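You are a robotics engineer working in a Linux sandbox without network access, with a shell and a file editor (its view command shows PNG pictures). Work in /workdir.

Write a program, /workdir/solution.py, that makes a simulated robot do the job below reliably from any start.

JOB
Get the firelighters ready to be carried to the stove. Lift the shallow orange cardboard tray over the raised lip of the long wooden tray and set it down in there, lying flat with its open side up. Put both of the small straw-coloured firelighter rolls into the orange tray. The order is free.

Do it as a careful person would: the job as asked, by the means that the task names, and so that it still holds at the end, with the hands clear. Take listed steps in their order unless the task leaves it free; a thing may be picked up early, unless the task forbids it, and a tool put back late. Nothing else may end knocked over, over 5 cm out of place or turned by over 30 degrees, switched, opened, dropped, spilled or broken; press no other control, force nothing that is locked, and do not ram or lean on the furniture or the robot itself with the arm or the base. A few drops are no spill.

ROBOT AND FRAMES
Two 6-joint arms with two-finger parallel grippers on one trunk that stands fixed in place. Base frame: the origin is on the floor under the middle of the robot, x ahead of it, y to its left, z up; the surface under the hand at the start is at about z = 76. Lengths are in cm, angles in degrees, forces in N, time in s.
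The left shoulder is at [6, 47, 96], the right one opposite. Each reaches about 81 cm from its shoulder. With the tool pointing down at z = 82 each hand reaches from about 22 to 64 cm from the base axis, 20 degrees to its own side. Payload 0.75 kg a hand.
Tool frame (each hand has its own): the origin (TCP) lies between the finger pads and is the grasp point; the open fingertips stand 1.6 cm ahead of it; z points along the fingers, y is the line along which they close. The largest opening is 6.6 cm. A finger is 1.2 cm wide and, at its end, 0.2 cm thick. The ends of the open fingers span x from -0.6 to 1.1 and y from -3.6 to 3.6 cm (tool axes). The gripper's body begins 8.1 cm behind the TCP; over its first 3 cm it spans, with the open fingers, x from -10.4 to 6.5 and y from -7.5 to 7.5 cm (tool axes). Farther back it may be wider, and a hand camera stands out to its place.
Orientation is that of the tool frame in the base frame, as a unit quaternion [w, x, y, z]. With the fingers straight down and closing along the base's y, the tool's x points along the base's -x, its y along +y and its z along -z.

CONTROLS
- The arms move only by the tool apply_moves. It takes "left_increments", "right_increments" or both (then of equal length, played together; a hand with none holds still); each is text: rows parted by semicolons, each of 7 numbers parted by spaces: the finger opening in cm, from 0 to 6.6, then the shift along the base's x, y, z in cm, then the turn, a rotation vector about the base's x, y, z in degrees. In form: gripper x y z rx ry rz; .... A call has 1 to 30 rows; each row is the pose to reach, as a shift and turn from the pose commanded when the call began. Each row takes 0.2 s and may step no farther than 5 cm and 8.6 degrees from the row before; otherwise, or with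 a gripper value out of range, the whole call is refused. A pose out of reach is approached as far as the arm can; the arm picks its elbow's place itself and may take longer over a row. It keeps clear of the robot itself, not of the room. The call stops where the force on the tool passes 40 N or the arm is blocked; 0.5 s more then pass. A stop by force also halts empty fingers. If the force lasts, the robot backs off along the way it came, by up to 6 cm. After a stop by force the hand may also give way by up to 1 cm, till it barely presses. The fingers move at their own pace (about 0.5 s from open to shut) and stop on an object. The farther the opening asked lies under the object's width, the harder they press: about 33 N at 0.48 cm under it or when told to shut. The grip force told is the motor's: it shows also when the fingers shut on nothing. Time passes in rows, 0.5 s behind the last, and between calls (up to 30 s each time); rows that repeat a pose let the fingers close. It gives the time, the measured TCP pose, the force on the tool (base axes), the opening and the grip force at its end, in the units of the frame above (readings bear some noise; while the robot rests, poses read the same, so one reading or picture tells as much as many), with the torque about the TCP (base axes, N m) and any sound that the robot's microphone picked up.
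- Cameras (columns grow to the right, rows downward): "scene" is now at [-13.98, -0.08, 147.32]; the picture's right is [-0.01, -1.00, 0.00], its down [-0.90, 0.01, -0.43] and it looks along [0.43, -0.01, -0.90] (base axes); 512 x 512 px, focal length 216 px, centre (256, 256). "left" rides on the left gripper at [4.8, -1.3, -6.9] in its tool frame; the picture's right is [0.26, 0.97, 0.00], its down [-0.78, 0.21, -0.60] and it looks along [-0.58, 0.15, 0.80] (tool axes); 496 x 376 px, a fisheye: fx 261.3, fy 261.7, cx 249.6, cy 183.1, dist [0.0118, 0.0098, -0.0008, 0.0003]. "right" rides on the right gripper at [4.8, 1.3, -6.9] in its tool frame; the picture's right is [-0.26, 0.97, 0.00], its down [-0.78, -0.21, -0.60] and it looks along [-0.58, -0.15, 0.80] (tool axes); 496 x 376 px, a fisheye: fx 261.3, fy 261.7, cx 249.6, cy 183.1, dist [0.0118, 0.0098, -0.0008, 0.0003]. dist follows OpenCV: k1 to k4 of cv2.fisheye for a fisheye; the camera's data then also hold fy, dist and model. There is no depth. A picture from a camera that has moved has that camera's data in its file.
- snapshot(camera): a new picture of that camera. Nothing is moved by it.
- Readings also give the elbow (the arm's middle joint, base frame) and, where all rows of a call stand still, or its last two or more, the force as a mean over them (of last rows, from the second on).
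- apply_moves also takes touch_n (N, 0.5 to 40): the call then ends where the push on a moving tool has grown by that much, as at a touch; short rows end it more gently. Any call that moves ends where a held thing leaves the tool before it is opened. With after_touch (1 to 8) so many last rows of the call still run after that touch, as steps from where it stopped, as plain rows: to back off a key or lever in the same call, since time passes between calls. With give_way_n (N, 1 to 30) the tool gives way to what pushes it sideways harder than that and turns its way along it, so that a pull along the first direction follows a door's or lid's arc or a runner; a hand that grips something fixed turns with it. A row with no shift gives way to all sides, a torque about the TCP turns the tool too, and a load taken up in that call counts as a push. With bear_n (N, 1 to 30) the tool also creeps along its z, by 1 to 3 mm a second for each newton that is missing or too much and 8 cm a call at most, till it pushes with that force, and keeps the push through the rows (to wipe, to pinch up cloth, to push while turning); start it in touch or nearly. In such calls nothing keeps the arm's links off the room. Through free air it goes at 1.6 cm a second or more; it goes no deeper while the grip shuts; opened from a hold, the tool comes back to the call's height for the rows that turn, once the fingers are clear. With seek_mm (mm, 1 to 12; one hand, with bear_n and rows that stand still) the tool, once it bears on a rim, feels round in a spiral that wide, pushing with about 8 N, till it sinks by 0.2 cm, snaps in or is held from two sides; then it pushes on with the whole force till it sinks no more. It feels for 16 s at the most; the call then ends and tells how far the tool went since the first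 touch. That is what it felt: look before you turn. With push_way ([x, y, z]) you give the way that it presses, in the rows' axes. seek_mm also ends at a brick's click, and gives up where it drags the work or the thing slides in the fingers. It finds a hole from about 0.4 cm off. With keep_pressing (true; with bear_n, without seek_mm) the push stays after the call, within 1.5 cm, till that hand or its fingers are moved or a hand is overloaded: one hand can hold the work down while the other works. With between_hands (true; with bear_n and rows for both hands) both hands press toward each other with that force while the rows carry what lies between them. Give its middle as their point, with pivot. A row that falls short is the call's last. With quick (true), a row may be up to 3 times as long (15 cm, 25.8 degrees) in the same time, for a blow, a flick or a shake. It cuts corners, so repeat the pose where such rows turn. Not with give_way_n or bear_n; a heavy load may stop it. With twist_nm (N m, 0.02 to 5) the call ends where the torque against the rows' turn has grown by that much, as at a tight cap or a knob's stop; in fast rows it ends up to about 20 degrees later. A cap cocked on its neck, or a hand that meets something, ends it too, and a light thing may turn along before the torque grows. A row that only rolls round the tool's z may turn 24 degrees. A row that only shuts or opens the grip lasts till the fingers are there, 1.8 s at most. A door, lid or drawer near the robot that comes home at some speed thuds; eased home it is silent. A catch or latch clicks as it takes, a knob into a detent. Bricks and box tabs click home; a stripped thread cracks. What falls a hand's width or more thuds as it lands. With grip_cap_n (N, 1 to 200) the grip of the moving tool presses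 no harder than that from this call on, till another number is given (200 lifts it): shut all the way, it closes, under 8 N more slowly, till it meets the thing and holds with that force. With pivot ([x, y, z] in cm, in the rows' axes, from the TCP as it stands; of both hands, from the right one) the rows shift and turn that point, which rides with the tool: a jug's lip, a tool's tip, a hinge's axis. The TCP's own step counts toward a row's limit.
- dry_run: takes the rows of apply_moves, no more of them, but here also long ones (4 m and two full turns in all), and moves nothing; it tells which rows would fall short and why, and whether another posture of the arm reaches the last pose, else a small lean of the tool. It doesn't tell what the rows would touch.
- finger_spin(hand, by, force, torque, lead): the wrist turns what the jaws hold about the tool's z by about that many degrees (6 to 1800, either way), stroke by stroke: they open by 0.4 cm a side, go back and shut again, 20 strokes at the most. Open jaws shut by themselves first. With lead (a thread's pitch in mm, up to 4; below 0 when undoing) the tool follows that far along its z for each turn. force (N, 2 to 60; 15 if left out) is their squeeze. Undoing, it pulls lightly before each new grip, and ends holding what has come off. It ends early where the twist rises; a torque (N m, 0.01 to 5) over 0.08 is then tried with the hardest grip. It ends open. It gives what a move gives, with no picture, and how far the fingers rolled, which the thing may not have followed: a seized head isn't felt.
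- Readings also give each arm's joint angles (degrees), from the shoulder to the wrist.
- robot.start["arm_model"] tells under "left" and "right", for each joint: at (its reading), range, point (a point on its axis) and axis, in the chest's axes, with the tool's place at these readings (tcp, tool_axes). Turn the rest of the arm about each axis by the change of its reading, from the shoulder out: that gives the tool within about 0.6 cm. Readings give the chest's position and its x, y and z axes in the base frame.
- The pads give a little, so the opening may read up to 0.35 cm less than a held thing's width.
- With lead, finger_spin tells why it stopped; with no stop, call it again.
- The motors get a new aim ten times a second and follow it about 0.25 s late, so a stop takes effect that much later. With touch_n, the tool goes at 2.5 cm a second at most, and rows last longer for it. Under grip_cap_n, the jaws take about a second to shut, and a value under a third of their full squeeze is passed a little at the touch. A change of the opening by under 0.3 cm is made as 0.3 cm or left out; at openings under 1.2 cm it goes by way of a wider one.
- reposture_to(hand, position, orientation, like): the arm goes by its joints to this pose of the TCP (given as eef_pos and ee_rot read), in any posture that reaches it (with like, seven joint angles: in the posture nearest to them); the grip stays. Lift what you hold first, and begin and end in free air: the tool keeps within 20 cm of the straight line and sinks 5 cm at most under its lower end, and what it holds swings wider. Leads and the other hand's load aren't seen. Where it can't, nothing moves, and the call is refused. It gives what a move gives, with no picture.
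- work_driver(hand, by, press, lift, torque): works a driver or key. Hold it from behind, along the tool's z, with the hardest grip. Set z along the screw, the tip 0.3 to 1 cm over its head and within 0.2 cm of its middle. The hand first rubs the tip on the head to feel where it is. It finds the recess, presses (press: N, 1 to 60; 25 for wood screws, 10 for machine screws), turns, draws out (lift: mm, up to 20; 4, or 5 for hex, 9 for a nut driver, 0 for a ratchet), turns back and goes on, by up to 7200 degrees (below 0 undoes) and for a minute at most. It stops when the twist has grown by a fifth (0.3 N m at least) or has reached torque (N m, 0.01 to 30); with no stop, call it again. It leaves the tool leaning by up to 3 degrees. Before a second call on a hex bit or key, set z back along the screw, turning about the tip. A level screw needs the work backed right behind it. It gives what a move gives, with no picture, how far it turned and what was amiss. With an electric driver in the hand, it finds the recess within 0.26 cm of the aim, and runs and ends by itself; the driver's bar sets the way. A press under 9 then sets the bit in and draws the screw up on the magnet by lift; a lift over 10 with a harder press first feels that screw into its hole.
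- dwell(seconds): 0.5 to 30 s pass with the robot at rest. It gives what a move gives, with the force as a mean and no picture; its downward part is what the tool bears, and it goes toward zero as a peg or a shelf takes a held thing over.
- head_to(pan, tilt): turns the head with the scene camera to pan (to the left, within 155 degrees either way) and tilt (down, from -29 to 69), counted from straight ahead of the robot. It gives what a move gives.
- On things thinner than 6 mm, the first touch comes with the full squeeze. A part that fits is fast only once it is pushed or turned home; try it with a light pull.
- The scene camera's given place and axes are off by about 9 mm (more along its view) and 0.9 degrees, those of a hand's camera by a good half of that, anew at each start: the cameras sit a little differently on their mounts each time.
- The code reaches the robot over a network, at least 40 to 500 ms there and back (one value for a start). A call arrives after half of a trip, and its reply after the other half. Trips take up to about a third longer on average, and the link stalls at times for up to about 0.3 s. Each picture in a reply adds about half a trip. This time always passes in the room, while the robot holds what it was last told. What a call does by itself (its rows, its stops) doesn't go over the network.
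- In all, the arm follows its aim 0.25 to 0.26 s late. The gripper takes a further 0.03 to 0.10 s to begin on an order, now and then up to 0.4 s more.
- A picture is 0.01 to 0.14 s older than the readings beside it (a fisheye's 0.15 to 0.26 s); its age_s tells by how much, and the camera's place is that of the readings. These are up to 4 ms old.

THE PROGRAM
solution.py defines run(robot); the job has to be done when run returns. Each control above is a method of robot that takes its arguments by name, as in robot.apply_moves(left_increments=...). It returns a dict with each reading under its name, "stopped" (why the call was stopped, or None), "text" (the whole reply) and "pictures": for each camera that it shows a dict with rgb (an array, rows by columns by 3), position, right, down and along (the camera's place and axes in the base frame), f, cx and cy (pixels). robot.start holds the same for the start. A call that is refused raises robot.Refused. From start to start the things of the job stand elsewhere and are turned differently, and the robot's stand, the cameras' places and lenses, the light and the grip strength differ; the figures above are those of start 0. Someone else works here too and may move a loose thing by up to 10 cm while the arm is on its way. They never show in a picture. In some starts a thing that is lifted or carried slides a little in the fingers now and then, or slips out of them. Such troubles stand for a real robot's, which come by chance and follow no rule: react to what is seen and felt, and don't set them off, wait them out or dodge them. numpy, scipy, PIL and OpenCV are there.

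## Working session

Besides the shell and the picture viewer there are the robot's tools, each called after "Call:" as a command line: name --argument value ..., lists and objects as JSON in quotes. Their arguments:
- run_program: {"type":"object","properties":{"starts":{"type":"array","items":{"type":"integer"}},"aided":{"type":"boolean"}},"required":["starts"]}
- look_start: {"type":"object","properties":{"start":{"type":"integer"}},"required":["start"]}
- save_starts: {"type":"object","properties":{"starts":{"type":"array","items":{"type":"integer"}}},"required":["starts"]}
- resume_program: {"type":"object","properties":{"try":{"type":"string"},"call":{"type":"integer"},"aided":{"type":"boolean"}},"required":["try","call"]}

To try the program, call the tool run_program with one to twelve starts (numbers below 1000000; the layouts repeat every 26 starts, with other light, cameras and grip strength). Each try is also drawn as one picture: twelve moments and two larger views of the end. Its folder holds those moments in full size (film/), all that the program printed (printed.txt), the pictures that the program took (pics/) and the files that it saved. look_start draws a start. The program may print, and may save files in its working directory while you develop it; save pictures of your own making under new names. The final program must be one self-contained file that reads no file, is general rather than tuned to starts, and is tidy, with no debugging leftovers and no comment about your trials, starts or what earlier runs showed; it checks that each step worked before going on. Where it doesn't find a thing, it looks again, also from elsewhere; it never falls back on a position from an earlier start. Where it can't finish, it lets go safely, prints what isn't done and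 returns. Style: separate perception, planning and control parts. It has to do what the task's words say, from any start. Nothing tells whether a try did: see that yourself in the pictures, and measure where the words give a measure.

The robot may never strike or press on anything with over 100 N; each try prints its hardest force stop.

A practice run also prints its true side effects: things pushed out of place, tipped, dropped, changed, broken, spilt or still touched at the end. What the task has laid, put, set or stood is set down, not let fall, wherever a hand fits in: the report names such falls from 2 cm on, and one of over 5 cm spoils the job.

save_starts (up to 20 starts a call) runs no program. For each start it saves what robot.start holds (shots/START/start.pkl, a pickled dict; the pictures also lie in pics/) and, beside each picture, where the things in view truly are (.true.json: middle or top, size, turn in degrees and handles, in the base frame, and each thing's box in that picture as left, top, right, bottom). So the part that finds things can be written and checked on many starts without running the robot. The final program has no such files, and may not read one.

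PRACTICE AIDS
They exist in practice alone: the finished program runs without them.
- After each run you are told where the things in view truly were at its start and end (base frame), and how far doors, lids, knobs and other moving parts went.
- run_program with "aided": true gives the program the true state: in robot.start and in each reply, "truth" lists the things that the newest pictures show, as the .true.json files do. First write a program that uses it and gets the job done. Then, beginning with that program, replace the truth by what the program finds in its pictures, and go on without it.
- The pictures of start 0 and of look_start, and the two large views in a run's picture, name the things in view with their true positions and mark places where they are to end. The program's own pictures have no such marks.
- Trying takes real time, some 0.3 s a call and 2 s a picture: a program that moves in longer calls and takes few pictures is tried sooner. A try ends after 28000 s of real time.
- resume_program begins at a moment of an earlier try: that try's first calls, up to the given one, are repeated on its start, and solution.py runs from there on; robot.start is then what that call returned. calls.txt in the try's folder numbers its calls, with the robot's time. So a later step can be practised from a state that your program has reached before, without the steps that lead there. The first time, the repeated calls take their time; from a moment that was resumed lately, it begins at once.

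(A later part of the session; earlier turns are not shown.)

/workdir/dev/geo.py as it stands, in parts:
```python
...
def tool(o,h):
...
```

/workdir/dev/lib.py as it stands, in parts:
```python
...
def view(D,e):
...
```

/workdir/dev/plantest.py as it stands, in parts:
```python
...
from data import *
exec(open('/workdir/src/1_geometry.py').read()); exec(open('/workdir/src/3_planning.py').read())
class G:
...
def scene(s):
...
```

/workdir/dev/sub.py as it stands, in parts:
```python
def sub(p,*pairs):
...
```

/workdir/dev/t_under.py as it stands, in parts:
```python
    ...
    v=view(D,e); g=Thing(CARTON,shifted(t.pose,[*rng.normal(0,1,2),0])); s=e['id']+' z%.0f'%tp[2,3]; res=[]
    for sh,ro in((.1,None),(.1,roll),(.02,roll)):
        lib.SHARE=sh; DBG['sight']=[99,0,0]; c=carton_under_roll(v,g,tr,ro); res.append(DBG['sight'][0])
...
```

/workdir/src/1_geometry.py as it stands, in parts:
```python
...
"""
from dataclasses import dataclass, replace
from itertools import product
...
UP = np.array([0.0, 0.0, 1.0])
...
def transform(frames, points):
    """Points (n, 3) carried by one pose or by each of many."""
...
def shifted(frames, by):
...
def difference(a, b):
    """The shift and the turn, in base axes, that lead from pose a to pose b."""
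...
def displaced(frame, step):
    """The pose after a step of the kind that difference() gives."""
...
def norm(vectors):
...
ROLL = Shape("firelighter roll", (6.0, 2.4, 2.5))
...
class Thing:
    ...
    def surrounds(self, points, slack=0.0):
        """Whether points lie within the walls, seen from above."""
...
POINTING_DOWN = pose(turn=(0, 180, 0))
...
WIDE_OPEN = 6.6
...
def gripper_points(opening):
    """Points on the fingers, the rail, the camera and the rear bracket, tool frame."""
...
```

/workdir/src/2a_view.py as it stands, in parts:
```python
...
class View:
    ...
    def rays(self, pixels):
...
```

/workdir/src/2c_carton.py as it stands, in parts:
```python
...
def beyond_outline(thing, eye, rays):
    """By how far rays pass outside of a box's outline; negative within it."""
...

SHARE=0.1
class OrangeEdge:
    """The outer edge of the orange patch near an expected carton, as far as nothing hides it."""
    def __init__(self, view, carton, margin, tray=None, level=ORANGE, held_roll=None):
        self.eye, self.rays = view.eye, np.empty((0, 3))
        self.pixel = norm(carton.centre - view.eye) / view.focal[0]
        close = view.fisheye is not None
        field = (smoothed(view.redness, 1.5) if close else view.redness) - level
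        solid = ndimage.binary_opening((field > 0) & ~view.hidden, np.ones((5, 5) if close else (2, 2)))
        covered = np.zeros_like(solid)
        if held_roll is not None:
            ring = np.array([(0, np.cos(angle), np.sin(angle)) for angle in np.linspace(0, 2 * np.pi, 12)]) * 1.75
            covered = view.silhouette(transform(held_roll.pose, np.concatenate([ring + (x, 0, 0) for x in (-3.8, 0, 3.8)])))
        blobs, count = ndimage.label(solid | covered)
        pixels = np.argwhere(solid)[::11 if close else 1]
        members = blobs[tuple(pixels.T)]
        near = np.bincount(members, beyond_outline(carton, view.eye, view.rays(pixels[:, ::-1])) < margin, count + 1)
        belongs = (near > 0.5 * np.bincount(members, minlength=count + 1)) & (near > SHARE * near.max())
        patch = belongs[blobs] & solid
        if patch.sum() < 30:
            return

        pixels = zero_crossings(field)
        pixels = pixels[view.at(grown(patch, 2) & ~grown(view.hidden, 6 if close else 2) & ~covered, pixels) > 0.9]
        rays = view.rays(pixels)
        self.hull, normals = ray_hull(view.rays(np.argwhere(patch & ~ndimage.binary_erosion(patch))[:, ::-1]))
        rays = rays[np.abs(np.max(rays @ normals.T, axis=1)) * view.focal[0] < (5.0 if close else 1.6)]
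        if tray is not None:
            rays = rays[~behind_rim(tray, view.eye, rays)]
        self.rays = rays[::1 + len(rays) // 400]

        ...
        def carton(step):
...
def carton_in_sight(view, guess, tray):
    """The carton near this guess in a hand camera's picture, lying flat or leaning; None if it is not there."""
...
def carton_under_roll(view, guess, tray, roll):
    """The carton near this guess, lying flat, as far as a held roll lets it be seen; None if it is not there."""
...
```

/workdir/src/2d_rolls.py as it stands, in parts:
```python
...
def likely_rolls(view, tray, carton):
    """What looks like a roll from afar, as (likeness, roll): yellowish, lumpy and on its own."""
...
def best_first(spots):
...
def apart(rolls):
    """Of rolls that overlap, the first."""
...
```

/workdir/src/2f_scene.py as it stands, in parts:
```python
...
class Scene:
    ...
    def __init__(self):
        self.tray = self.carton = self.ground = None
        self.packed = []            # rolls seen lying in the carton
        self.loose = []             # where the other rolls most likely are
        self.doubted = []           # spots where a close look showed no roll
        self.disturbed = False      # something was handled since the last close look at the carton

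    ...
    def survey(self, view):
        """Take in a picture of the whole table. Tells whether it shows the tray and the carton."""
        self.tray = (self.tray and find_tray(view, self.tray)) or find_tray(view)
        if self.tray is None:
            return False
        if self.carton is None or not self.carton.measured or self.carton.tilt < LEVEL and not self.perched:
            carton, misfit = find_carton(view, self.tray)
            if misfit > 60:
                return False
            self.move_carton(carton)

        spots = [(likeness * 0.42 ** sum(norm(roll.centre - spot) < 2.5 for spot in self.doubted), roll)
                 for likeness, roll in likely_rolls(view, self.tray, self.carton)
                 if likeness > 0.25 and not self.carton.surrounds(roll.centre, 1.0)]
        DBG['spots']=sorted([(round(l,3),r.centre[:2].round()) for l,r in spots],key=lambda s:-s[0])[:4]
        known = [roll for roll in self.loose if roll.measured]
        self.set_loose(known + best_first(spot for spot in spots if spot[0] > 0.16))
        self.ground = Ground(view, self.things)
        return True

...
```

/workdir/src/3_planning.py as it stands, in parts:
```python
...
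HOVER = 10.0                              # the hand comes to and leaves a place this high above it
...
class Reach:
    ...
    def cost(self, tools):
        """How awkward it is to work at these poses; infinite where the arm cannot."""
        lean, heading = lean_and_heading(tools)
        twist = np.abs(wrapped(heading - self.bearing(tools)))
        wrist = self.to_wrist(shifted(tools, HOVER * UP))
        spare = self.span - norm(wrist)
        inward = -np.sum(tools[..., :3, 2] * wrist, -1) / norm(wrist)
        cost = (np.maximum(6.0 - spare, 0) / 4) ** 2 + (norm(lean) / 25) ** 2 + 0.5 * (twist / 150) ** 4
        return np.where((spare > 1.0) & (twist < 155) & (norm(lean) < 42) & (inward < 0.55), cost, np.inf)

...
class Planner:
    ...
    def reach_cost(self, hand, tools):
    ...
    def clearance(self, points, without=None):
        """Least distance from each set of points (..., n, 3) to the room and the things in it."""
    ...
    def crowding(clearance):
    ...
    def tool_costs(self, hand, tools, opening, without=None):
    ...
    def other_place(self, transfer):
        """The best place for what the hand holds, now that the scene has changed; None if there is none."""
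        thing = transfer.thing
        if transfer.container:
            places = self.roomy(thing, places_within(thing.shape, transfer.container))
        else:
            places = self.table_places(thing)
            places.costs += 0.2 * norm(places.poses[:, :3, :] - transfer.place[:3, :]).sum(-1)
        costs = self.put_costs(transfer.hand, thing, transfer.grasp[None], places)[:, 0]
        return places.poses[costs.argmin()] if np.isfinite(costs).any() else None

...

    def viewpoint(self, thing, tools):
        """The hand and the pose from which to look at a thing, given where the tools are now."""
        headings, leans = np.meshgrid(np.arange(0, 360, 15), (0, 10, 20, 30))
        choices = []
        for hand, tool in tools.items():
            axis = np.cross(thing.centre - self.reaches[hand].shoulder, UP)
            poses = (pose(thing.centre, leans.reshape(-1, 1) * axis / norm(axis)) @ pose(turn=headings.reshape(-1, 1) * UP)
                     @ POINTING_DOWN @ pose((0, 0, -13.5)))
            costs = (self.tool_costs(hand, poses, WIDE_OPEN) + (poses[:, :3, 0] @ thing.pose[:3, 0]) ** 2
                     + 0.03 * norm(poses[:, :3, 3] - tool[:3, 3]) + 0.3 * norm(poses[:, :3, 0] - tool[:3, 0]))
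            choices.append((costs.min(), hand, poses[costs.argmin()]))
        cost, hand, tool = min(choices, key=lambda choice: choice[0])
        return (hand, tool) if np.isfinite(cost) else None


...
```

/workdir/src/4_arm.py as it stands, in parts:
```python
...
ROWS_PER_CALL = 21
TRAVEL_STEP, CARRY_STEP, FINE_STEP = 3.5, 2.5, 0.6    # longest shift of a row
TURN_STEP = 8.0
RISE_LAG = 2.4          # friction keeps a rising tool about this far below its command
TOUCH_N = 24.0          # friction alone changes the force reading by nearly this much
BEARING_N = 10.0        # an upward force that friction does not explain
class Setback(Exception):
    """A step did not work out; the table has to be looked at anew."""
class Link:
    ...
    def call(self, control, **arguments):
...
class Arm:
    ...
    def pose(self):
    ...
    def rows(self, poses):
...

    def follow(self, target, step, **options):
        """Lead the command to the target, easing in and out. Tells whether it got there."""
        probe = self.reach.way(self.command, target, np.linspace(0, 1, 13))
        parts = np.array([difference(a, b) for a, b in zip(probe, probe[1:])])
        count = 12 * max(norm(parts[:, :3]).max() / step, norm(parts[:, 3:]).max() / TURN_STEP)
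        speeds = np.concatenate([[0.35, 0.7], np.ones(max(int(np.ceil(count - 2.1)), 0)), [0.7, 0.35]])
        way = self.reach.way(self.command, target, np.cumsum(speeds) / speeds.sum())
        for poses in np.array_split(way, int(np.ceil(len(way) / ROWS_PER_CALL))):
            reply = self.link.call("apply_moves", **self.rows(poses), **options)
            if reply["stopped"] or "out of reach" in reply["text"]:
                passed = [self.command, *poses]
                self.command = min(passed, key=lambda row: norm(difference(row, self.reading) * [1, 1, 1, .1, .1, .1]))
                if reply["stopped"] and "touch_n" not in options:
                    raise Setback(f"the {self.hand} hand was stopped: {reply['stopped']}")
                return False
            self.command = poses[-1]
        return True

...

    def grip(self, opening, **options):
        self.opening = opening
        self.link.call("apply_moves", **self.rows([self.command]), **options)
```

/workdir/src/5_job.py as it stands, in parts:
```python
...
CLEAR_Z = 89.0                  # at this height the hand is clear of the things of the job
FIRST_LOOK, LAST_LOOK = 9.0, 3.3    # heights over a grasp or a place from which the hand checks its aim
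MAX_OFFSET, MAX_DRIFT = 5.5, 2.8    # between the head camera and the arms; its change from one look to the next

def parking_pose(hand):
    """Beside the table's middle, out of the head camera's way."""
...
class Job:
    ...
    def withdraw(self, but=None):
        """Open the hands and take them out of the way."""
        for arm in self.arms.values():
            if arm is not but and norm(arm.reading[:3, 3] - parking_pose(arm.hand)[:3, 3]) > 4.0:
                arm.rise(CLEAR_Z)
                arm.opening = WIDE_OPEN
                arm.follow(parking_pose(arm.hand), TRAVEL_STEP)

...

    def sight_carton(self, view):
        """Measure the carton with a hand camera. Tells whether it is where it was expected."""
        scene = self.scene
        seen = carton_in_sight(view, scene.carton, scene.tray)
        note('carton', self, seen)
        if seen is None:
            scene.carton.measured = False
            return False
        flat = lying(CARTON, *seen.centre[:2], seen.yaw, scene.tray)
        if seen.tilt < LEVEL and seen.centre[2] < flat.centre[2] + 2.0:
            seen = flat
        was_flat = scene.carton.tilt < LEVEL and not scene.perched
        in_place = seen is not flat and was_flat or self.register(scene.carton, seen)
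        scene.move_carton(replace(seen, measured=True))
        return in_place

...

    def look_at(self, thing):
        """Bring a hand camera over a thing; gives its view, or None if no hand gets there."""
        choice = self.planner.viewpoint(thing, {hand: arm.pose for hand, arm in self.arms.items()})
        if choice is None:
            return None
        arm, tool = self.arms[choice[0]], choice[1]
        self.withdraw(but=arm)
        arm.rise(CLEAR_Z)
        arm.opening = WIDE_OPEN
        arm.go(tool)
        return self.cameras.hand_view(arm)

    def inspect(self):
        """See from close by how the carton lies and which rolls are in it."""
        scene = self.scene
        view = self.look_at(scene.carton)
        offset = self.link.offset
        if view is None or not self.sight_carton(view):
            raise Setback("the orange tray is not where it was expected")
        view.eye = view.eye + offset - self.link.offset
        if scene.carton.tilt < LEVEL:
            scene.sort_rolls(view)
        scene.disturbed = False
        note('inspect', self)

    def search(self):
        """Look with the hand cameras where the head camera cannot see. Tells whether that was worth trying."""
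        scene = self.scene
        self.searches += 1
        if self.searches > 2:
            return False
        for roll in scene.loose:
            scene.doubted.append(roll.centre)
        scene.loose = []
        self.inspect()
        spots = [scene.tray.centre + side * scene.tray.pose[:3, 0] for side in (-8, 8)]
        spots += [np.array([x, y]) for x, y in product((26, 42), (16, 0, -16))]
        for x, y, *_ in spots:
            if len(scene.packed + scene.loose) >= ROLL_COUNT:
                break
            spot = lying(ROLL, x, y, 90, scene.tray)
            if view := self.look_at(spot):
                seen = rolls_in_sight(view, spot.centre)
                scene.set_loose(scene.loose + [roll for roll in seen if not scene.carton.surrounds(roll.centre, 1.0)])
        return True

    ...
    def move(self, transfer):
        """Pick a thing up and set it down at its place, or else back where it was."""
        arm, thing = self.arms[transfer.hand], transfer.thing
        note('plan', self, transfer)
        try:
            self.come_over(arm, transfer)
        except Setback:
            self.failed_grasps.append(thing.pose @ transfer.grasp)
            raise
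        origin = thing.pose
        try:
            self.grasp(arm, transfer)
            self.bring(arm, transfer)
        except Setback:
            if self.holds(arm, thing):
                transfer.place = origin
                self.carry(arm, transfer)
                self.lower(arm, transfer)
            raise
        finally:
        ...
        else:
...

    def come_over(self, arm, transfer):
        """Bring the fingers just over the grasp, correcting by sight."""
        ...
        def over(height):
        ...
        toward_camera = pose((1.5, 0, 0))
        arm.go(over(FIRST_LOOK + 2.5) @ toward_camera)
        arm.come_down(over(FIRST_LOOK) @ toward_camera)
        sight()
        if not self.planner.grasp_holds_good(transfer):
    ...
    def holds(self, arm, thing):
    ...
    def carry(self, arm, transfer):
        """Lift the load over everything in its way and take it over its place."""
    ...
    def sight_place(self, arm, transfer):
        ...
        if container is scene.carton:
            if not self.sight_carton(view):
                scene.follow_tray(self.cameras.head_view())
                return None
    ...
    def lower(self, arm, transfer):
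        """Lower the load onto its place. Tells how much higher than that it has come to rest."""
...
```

View /workdir/v/a.png

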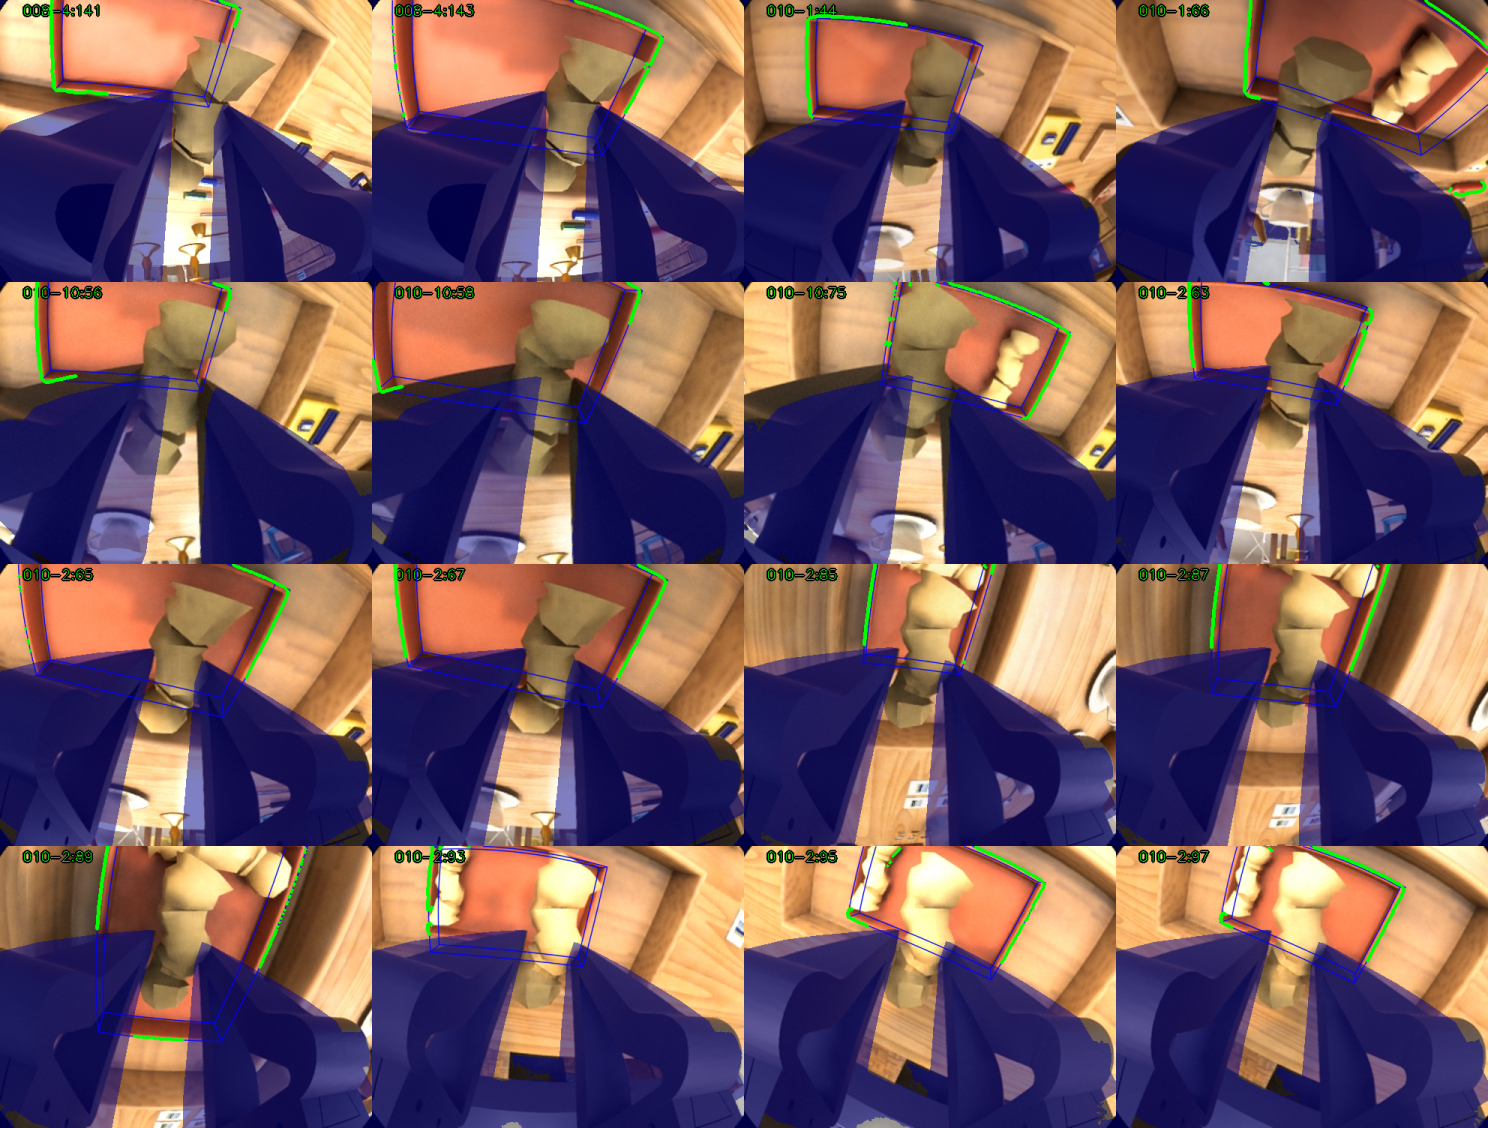

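```bash
cd /workdir && PYTHONPATH=dev python - <<'E'
from sub import sub
sub('2c_carton.py',('SHARE=0.1\n',''),
('''        members = blobs[tuple(pixels.T)]
        near = np.bincount(members, beyond_outline(carton, view.eye, view.rays(pixels[:, ::-1])) < margin, count + 1)
        belongs = (near > 0.5 * np.bincount(members, minlength=count + 1)) & (near > SHARE * near.max())
''','''        members, outside = blobs[tuple(pixels.T)], beyond_outline(carton, view.eye, view.rays(pixels[:, ::-1]))
        size, near, within = (np.bincount(members, outside < limit, count + 1) for limit in (np.inf, margin, 1.0))
        belongs = (near > 0.5 * size) & ((near > 0.1 * near.max()) | (within > 0.02 * near.max()))
'''))
sub('2f_scene.py',('''        self.doubted = []           # spots where a close look showed no roll
''','''        self.maybe = []             # spots that look only a little like a roll
        self.doubted = []           # spots where a close look showed no roll
'''),
('''        spots = [(likeness * 0.42 ** sum(norm(roll.centre - spot) < 2.5 for spot in self.doubted), roll)
                 for likeness, roll in likely_rolls(view, self.tray, self.carton)
                 if likeness > 0.25 and not self.carton.surrounds(roll.centre, 1.0)]''','''        spots = [(likeness - 0.18 * sum(norm(roll.centre - spot) < 2.5 for spot in self.doubted), roll)
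                 for likeness, roll in likely_rolls(view, self.tray, self.carton)
                 if not self.carton.surrounds(roll.centre, 1.0)]'''),
('''best_first(spot for spot in spots if spot[0] > 0.16))
''','''best_first(spot for spot in spots if spot[0] > 0.55))
        self.maybe = apart(best_first(spot for spot in spots if spot[0] > 0.2))[:4]
'''))
sub('3_planning.py',('np.maximum(6.0 - spare, 0) / 4) ** 2','np.maximum(7.0 - spare, 0) / 4) ** 2'),('(spare > 1.0)','(spare > 1.3)'),
('''    def viewpoint(self, thing, tools):
        """The hand and the pose from which to look at a thing, given where the tools are now."""''','''    def viewpoint(self, thing, height, tools):
        """The hand and the pose from which to look down on a thing, given where the tools are now."""'''),
('''            poses = (pose(thing.centre, leans.reshape(-1, 1) * axis / norm(axis)) @ pose(turn=headings.reshape(-1, 1) * UP)
                     @ POINTING_DOWN @ pose((0, 0, -13.5)))
            costs = (self.tool_costs(hand, poses, WIDE_OPEN) + (poses[:, :3, 0] @ thing.pose[:3, 0]) ** 2
''','''            poses = (pose(thing.centre, leans.reshape(-1, 1) * axis / norm(axis)) @ pose(turn=headings.reshape(-1, 1) * UP)
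                     @ POINTING_DOWN @ pose(-height / np.cos(np.radians(leans.reshape(-1, 1))) * UP))
            costs = (self.reach_cost(hand, shifted(poses, -HOVER * UP)) + (poses[:, :3, 0] @ thing.pose[:3, 0]) ** 2
                     + self.crowding(self.clearance(transform(poses, gripper_points(WIDE_OPEN))))
'''))
s=open('src/4_arm.py').read()
a=s.index('    def follow('); b=s.index('    def grip(')
s=s[:a]+'''    def leg(self, start, end, step):
        """Poses for the rows from start to end, easing in and out."""
        probe = self.reach.way(start, end, np.linspace(0, 1, 13))
        parts = np.array([difference(a, b) for a, b in zip(probe, probe[1:])])
        count = 12 * max(norm(parts[:, :3]).max() / step, norm(parts[:, 3:]).max() / TURN_STEP)
        speeds = np.concatenate([[0.35, 0.7], np.ones(max(int(np.ceil(count - 2.1)), 0)), [0.7, 0.35]])
        return self.reach.way(start, end, np.cumsum(speeds) / speeds.sum())

    def follow(self, stations, step, **options):
        """Lead the command from station to station. Tells whether it got to the last."""
        way = np.concatenate([self.leg(start, end, step) for start, end in zip([self.command, *stations], stations)])
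        for poses in np.array_split(way, int(np.ceil(len(way) / ROWS_PER_CALL))):
            reply = self.link.call("apply_moves", **self.rows(poses), **options)
            if reply["stopped"] or "out of reach" in reply["text"]:
                passed = [self.command, *poses]
                self.command = min(passed, key=lambda row: norm(difference(row, self.reading) * [1, 1, 1, .1, .1, .1]))
                if reply["stopped"] and "touch_n" not in options:
                    raise Setback(f"the {self.hand} hand was stopped: {reply['stopped']}")
                return False
            self.command = poses[-1]
        return True

    def command_for(self, target):
        return displaced(shifted(target, self.link.offset), -self.trail)

    def go(self, target, step=TRAVEL_STEP):
        self.follow([self.command_for(target)], step)

    def come_down(self, target, step=CARRY_STEP, run_up=RUN_UP, **options):
        """Arrive from straight above, so that friction leaves the tool off its command as it did the last time."""
        command = self.command_for(target)
        if self.follow([shifted(command, run_up * UP), command] if run_up else [command], step, **options):
            self.trail = difference(self.command, self.reading)

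    def settle(self, target):
        """Come down slowly to the target, or till the tool bears on something. Tells the height left."""
        for options in ({"touch_n": TOUCH_N}, {"touch_n": TOUCH_N}, {}, {}):    # friction may end a move like a touch
            self.come_down(target, FINE_STEP, run_up=0, **options)
            if self.height < target[2, 3] + 0.35 or self.lift_force > BEARING_N:
                break
        return self.height - target[2, 3]

    def rise(self, height, step=CARRY_STEP):
        """Go straight up to at least this height, as far as the arm reaches."""
        for _ in range(3):
            missing = height - self.height
            by = max(height + RISE_LAG - self.command[2, 3], missing)
            if missing < 0.3 or not self.follow([shifted(self.command, by * UP)], step):
                break

'''+s[b:]
s=s.replace('''TOUCH_N = 24.0 ''','''RUN_UP = 3.5
TOUCH_N = 24.0 ''')
open('src/4_arm.py','w').write(s)
sub('5_job.py',('arm.follow(parking_pose(arm.hand), TRAVEL_STEP)','arm.follow([parking_pose(arm.hand)], TRAVEL_STEP)'),
('''        arm.go(over(FIRST_LOOK + 2.5) @ toward_camera)
        arm.come_down(over(FIRST_LOOK) @ toward_camera)
''','''        arm.come_down(over(FIRST_LOOK) @ toward_camera, TRAVEL_STEP)
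'''),
('''MAX_OFFSET, MAX''','''INSPECT_LOOK, SEARCH_LOOK = 12.5, 17.5    # heights over the carton, and over unknown ground
MAX_OFFSET, MAX'''),
('''    def sight_carton(self, view):''','''    def sight_carton(self, view, held_roll=None):'''),
('''        seen = carton_in_sight(view, scene.carton, scene.tray)
''','''        seen = (carton_under_roll(view, scene.carton, scene.tray, held_roll) if held_roll
                else carton_in_sight(view, scene.carton, scene.tray))
'''),
('''            if not self.sight_carton(view):
                scene.follow_tray''','''            if not self.sight_carton(view, load):
                scene.follow_tray'''),
('''    def look_at(self, thing):''','''    def look_at(self, thing, height):'''),
('viewpoint(thing, {hand','viewpoint(thing, height, {hand'),
('''        arm.rise(CLEAR_Z)
        arm.opening = WIDE_OPEN
        arm.go(tool)''','''        arm.rise(tool[2, 3] - 1.0)
        arm.opening = WIDE_OPEN
        arm.go(tool)'''),
('self.look_at(scene.carton)','self.look_at(scene.carton, INSPECT_LOOK)'),
('''        for roll in scene.loose:
            scene.doubted.append(roll.centre)
        scene.loose = []
        self.inspect()
        spots = [scene.tray.centre + side * scene.tray.pose[:3, 0] for side in (-8, 8)]
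        spots += [np.array([x, y]) for x, y in product((26, 42), (16, 0, -16))]
''','''        scene.loose = []
        spots = [roll.centre for roll in scene.maybe]
        spots += [scene.tray.centre + side * scene.tray.pose[:3, 0] for side in (-8, 8)]
        spots += [np.array([x, y]) for x, y in product((26, 42), (16, 0, -16))]
        self.inspect()
'''),
('self.look_at(spot):','self.look_at(spot, SEARCH_LOOK):'),
('self.searches > 2','self.searches > 3'),
('''        except Setback:
            if self.holds(arm, thing):
                transfer.place = origin
                self.carry(arm, transfer)
                self.lower(arm, transfer)
            raise
        finally:''','''        except Setback:
            self.put_back(arm, replace(transfer, place=origin))
            raise
        finally:'''),
('''    def come_over(self''','''    def put_back(self, arm, transfer):
        """Set down what the hand may still hold, so that it does not fall when the fingers open."""
        for _ in range(3):
            with suppress(Setback):
                if self.holds(arm, transfer.thing):
                    self.carry(arm, transfer)
                    self.lower(arm, transfer)
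                return

    def come_over(self'''),
('''        if transfer.container:
            self.inspect()
''','''        if transfer.container:
            self.inspect()
        if not transfer.container and thing.shape is ROLL:
            self.scene.doubted = []
'''))
sub('5_job.py',('''        if not transfer.container and thing.shape is ROLL:
            self.scene.doubted = []
''',''))
sub('1_geometry.py',('from dataclasses','from contextlib import suppress\nfrom dataclasses'))
E
python dev/build.py; cd dev; sed -i 's/for sh,ro in((.1,None),(.1,roll),(.02,roll)):/for sh,ro in((.1,roll),):/' t_under.py; python t_under.py | tail -12; cd ..; python dev/notes.py 010_start4 80 122 | cut -c1-240;  python dev/trace.py runs/010_start4 86 100 | cut -c1-200; python dev/trace.py runs/010_start9 76 88 | cut -c1-230
```

```text
1748 lines
010-10:56 z87 | [(3.9), (0.97)] [-0.7 -1.1]
010-10:58 z82 | [(5.0), (1.0)] [-1.5 -1.2]
010-2:63 z87 | [(1.1), (1.0)] [-0.  -0.7]
010-2:65 z82 | [(0.2), (1.0)] [ 0.  -0.5]
010-2:67 z82 | [(0.6), (1.0)] [-0.1 -0.5]
010-2:85 z88 | [(2.1), (0.97)] [-0.3 -0.2]
010-2:87 z83 | [(0.9), (0.99)] [-0.3  0.1]
010-2:89 z81 | [(0.2), (1.0)] [-0.1 -0.2]
010-2:93 z88 | [(5.9), (1.0)] [-1.  -1.1]
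010-2:95 z87 | [(6.1), (0.95)] [ 0.7 -1.5]
010-2:97 z87 | [(2.7), (0.97)] [ 0.2 -0.9]
104 [[0.5  1.97 6.1 ]]
80 carton offset=[-2.5,-2.1] seen=([50.6,15.1,77.6],90,3) was=([50.8,15.1,77.8],90,0) fit=[1.3,1,3]
80 inspect offset=[-2.8,-2.1] tray=([50.3,14.6,78.5],-89,0) carton=([50.8,15.1,77.8],90,0) packed=[([50.8,17.7,78.4],179,0)] loose=[([29.6,-8.8,77.2],15,0)] f=[([50.8,17.7],[1,0.27,6.58,2.22,1,1,1])]
82 survey offset=[-2.8,-2.1] tray=([50.3,14.6,78.5],-89,0) carton=([50.4,15,77.8],89,0) packed=[([50.5,17.6,78.4],178,0)] loose=[([29.6,-8.8,77.2],15,0)] tsc=[0.82,0.64] cc=[4.6,46.6] spots=[(0.833,[30,-9])]
82 plan offset=[-2.8,-2.1] hand=left thing=firelighter roll at=([29.6,-8.8,77.2],15,0) to=([50.4,11.6,78.4],-1,0) into=orange tray cost=3.6 opening=5.6 lean=9
86 roll offset=[-2.8,-2.1] seen=([30.4,-8,77.2],-173,0) was=([29.6,-8.8,77.2],15,0) f=[([30.4,-8],[1,0.16,6.62,2.36,1,1,1])]
88 roll offset=[-1.9,-1.3] seen=([29.4,-8.6,77.2],-170,0) was=([29.6,-8.8,77.2],7,0) f=[([29.4,-8.6],[0.72,0.17,7.13,2.42,1,1,0.72])]
88 aim offset=[-2.2,-1.1] v=[-0.2,0,0.1,-0.4,0.1,3.3]
92 settled offset=[-2.2,-1.1] v=0.7
97 survey offset=[-2.2,-1.1] tray=([50.3,14.6,78.5],-89,0) carton=([50.4,15.1,77.8],89,0) packed=[([50.5,17.6,78.4],178,0)] loose=[([29.6,-8.8,77.2],15,0)] tsc=[0.82,0.64] cc=[7.8,48.4] spots=[(0.87,[30,-9])]
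99 carton offset=[-2.2,-1.1] seen=([50.2,14,77.7],90,3) was=([50.4,15.1,77.8],89,0) fit=[1.3,1,3]
99 inspect offset=[-2.4,-2.2] tray=([50.3,14.6,78.5],-89,0) carton=([50.4,15.1,77.8],90,0) packed=[([50.5,17.8,78.4],179,0)] loose=[([29.6,-8.8,77.2],15,0)] f=[([50.5,17.8],[0.56,0.21,7.42,2.33,0.85,1,0.66])]
101 survey offset=[-2.4,-2.2] tray=([50.3,14.6,78.5],-89,0) carton=([50.5,15,77.8],89,0) packed=[([50.5,17.7,78.4],178,0)] loose=[([29.6,-8.8,77.2],15,0)] tsc=[0.82,0.64] cc=[6.5,45] spots=[(0.864,[30,-9])]
101 plan offset=[-2.4,-2.2] hand=right thing=firelighter roll at=([29.6,-8.8,77.2],15,0) to=([34,0,77.2],112,0) into=None cost=3.7 opening=5.6 lean=7
104 roll offset=[-2.4,-2.2] seen=([30.7,-7.8,77.2],-180,0) was=([29.6,-8.8,77.2],15,0) f=[([30.7,-7.8],[1,0.21,6.78,2.17,1,1,1])]
106 roll offset=[-1.4,-1.2] seen=([29.6,-8.6,77.2],-180,0) was=([29.6,-8.8,77.2],0,0) f=[([29.6,-8.6],[1,0.22,6.75,2.16,1,1,1])]
106 aim offset=[-1.4,-1] v=[0.3,0.6,0.4,0.7,-0.3,-0.9]
107 settled offset=[-1.4,-1] v=0.1
111 load offset=[-1.4,-1] load=([34,-0.1,86.4],112,2) grasp=[0.4,0,0.8] rise=0.04
112 carried offset=[-1.4,-1] seen=None load=([34,-0.1,86.4],112,2)
112 over offset=[-1.4,-1] v=[-0,0.1,-9.2,0.9,-1.9,0.6]
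114 load offset=[-1.4,-1] load=([34.3,-0.5,80.6],112,2) grasp=[1,0,0.8] rise=0.11
115 carried offset=[-1.4,-1] seen=None load=([34.3,-0.5,80.6],112,2)
115 over offset=[-1.4,-1] v=[-0.3,0.4,-3.3,0.5,-1.8,0.5]
116 lowered offset=[-1.4,-1] v=0.1
120 survey offset=[-1.4,-1] tray=([50.2,14.6,78.5],-90,0) carton=([50.5,15.1,77.8],90,0) packed=[([50.5,17.7,78.4],178,0)] loose=[([33.2,-0,77.2],120,0)] tsc=[0.82,0.65] cc=[7.4,46.7] spots=[(1,[33,-0])]
122 carton offset=[-1.4,-1] seen=([49.4,13.8,77.8],90,3) was=([50.5,15.1,77.8],90,0) fit=[1.3,1,3]
122 inspect offset=[-2.5,-2.2] tray=([50.2,14.6,78.5],-90,0) carton=([50.5,15.1,77.8],90,0) packed=[([50.6,17.7,78.4],178,0)] loose=[([33.2,-0,77.2],120,0)] f=[([50.6,17.7],[1,0.25,7.03,2.29,1,1,1])]
86 snap left 
87 move/come_over/come_down l 4 [5.6 -0.8 -0.1 -2.8 -4.1 -2.6 -8.8]  t169.0 [27.38 -9.73 81.57] F [ 12.7 -32.   -5. ] gap 5.7 0.2 
88 snap left 
89 move/grasp/settle/come_down l 8 [5.6 -0.2 0.0 -3.2 -0.5 0.4 3.3] {'touch_n': 24.0} t172.3 [27.25 -9.92 79.78] F [  6.9 -17.    0.2] gap 5.7 0.0 
90 move/grasp/settle/come_down l 5 [5.6 -0.1 0.2 -1.4 1.4 0.5 0.6] {'touch_n': 24.0} t174.5 [27.1  -9.79 79.19] F [-4.8 12.5 -1.9] gap 5.7 0.1 stopped in row 5 (left hand): the force on the tool chang
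91 move/grasp/settle/come_down l 4 [5.6 0.0 0.0 0.0 0.0 0.0 0.0] {'touch_n': 24.0} t176.3 [27.05 -9.75 79.41] F [-5.9 16.4  0.9] gap 5.7 0.0 
92 move/grasp/settle/come_down l 4 [5.6 0.1 0.0 -1.1 0.6 0.2 -0.3] {'touch_n': 24.0} t178.2 [27.1  -9.86 79.05] F [-8.7 24.6  2.2] gap 5.7 0.1 
93 move/grip l 1 [5.6 0.0 0.0 0.0 0.0 0.0 0.0]  t179.3 [27.13 -9.91 79.02] F [-10.7  27.4   2.6] gap 5.7 0.1 
94 withdraw/rise l 8 [5.6 0.0 0.0 13.3 0.0 0.0 -0.0]  t182.0 [ 27.1  -10.13  91.56] F [-9.4 21.9 -5.2] gap 5.7 0.1 
95 withdraw l 12 [6.6 -1.6 24.2 5.8 1.3 13.3 84.0]  t185.3 [25.68 13.66 97.81] F [  7.5 -14.4   0.5] gap 6.6 0.1 
96 withdraw l 12 [6.6 -1.6 24.2 5.8 3.4 5.2 84.9]  t188.6 [ 24.2   37.92 104.43] F [ 9.9 -5.6  4.7] gap 6.6 0.0 
97 snap scene 
98 inspect/look_at l 12 [6.6 22.6 -23.2 -12.8 -7.5 -9.3 0.1]  t193.7 [46.3  15.25 91.29] F [-14.7  11.   -0.8] gap 6.6 0.0 
99 snap left 
100 withdraw l 12 [6.6 -22.6 23.2 12.8 7.5 9.3 -0.1]  t197.8 [ 24.18  37.83 104.41] F [ 9.1 -6.4  4.5] gap 6.6 0.0 
76 move/come_over/come_down l 5 [5.6 1.7 1.5 -5.1 -1.0 -0.2 3.1]  t114.4 [31.17 -9.55 81.61] F [ 1.8 -5.2  3.7] gap 5.48 0.0 
77 snap left 
78 move/grasp/settle/come_down l 7 [5.6 0.4 -0.1 -3.0 -0.4 0.0 -0.3] {'touch_n': 24.0} t116.7 [31.7  -9.62 78.83] F [ 0.6 -3.   5.4] gap 5.48 0.0 
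79 move/grasp/grip l 1 [0.0 0.0 0.0 0.0 0.0 0.0 0.0] {'grip_cap_n': 10.0} t119.5 [31.65 -9.4  78.42] F [-2.8  7.9  3.8] gap 2.73 9.3 
80 move/bring/carry/rise l 6 [0.0 0.0 0.0 9.2 0.0 -0.0 0.0]  t121.4 [31.43 -9.03 82.51] F [-7.3 15.8 -0.6] gap 2.32 8.6 stopped in row 5 (left hand): the held thing left the tool; 
81 move/carry/rise l 4 [0.0 0.0 0.0 4.7 0.0 -0.0 0.0]  t122.8 [31.33 -8.81 85.05] F [-1.4  1.7 -8. ] gap 2.32 8.8 
82 move/carry l 4 [0.0 -0.1 -0.0 0.0 0.1 0.2 0.0]  t124.2 [31.32 -8.85 85.37] F [ 10.2 -22.5  -3.2] gap 2.32 8.4 
83 move/lower/settle/come_down l 19 [0.0 0.0 0.0 -9.9 0.0 0.0 0.0] {'touch_n': 24.0} t129.0 [31.45 -9.35 78.73] F [-3.4  7.4  8.8] gap 2.32 8.2 
84 move/lower/settle/come_down l 4 [0.0 0.1 -0.3 -0.5 -1.4 -0.6 -0.1] {'touch_n': 24.0} t130.4 [31.66 -9.72 78.36] F [  5.9 -12.1   9.4] gap 2.38 10.2 
85 move/grip l 1 [3.6 0.0 0.0 0.0 0.0 0.0 0.0]  t131.8 [31.67 -9.67 78.36] F [-2.   5.8 -0.1] gap 3.65 0.0 
86 withdraw/rise l 8 [3.6 0.0 0.0 14.2 -0.0 -0.0 -0.0]  t133.9 [31.4  -9.32 89.04] F [-1.   4.6 -7.5] gap 3.65 0.1 
87 withdraw l 17 [6.6 -7.9 48.2 11.6 19.0 4.3 -32.6]  t137.9 [ 23.78  38.12 103.85] F [ 8.8 -6.1  4.3] gap 6.61 0.2 
88 snap scene 
```

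```bash
cd /workdir && ls && wc -l src/*.py solution.py && cat src/4_arm.py
```

```text
dev
mont.py
pics
runs
shots
solution.py
src
start0
tab.py
v
   198 src/1_geometry.py
   190 src/2a_view.py
    62 src/2b_tray.py
   188 src/2c_carton.py
   115 src/2d_rolls.py
    47 src/2e_ground.py
   121 src/2f_scene.py
   298 src/3_planning.py
   128 src/4_arm.py
   358 src/5_job.py
  1748 solution.py
  3453 total


# ======================================================================================
# Control: the arms
# ======================================================================================

ROWS_PER_CALL = 21
TRAVEL_STEP, CARRY_STEP, FINE_STEP = 3.5, 2.5, 0.6    # longest shift of a row
TURN_STEP = 8.0
RISE_LAG = 2.4          # friction keeps a rising tool about this far below its command
RUN_UP = 3.5
TOUCH_N = 24.0          # friction alone changes the force reading by nearly this much
BEARING_N = 10.0        # an upward force that friction does not explain


class Setback(Exception):
    """A step did not work out; the table has to be looked at anew."""


class Link:
    """The robot's controls, and its newest readings."""

    def __init__(self, robot):
        self.robot, self.readings = robot, robot.start
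        self.offset = np.zeros(3)    # from where the head camera places a thing to where the arms find it

    def call(self, control, **arguments):
        try:
            reply = getattr(self.robot, control)(**arguments)
        except self.robot.Refused as refusal:
            raise Setback(f"{control} was refused: {refusal}") from refusal
        if "left_eef_pos" in reply:
            self.readings = reply
        return reply

    def picture(self, camera):
        return self.call("snapshot", camera=camera)["pictures"][camera]


class Arm:
    """Moves one tool to poses in the scene's frame, allowing for the way it trails its command."""

    def __init__(self, link, hand):
        self.link, self.hand = link, hand
        self.reach = Reach(link.readings["arm_model"][hand], np.array(link.readings["chest position"]))
        self.command = self.reading
        self.opening = WIDE_OPEN
        self.trail = np.zeros(6)    # from the command to the tool, as last seen after coming down

    @property
    def reading(self):
        w, x, y, z = self.link.readings[f"{self.hand}_ee_rot"]
        return pose(self.link.readings[f"{self.hand}_eef_pos"], Rotation.from_quat([x, y, z, w]).as_rotvec(degrees=True))

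    @property
    def pose(self):
        return shifted(self.reading, -self.link.offset)

    @property
    def height(self):
        return self.pose[2, 3]

    @property
    def gap(self):
        return self.link.readings[f"{self.hand}_finger_gap"]

    @property
    def lift_force(self):
        return self.link.readings[f"{self.hand}_contact_force"][2]

    def rows(self, poses):
        steps = (difference(self.command, target) for target in poses)
        text = "; ".join(" ".join(f"{value:.3f}" for value in (self.opening, *step)) for step in steps)
        return {f"{self.hand}_increments": text}

    def leg(self, start, end, step):
        """Poses for the rows from start to end, easing in and out."""
        probe = self.reach.way(start, end, np.linspace(0, 1, 13))
        parts = np.array([difference(a, b) for a, b in zip(probe, probe[1:])])
        count = 12 * max(norm(parts[:, :3]).max() / step, norm(parts[:, 3:]).max() / TURN_STEP)
        speeds = np.concatenate([[0.35, 0.7], np.ones(max(int(np.ceil(count - 2.1)), 0)), [0.7, 0.35]])
        return self.reach.way(start, end, np.cumsum(speeds) / speeds.sum())

    def follow(self, stations, step, **options):
        """Lead the command from station to station. Tells whether it got to the last."""
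        way = np.concatenate([self.leg(start, end, step) for start, end in zip([self.command, *stations], stations)])
        for poses in np.array_split(way, int(np.ceil(len(way) / ROWS_PER_CALL))):
            reply = self.link.call("apply_moves", **self.rows(poses), **options)
            if reply["stopped"] or "out of reach" in reply["text"]:
                passed = [self.command, *poses]
                self.command = min(passed, key=lambda row: norm(difference(row, self.reading) * [1, 1, 1, .1, .1, .1]))
                if reply["stopped"] and "touch_n" not in options:
                    raise Setback(f"the {self.hand} hand was stopped: {reply['stopped']}")
                return False
            self.command = poses[-1]
        return True

    def command_for(self, target):
        return displaced(shifted(target, self.link.offset), -self.trail)

    def go(self, target, step=TRAVEL_STEP):
        self.follow([self.command_for(target)], step)

    def come_down(self, target, step=CARRY_STEP, run_up=RUN_UP, **options):
        """Arrive from straight above, so that friction leaves the tool off its command as it did the last time."""
        command = self.command_for(target)
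        if self.follow([shifted(command, run_up * UP), command] if run_up else [command], step, **options):
            self.trail = difference(self.command, self.reading)

    def settle(self, target):
        """Come down slowly to the target, or till the tool bears on something. Tells the height left."""
        for options in ({"touch_n": TOUCH_N}, {"touch_n": TOUCH_N}, {}, {}):    # friction may end a move like a touch
            self.come_down(target, FINE_STEP, run_up=0, **options)
            if self.height < target[2, 3] + 0.35 or self.lift_force > BEARING_N:
                break
        return self.height - target[2, 3]

    def rise(self, height, step=CARRY_STEP):
        """Go straight up to at least this height, as far as the arm reaches."""
        for _ in range(3):
            missing = height - self.height
            by = max(height + RISE_LAG - self.command[2, 3], missing)
            if missing < 0.3 or not self.follow([shifted(self.command, by * UP)], step):
                break

    def grip(self, opening, **options):
        self.opening = opening
        self.link.call("apply_moves", **self.rows([self.command]), **options)
```

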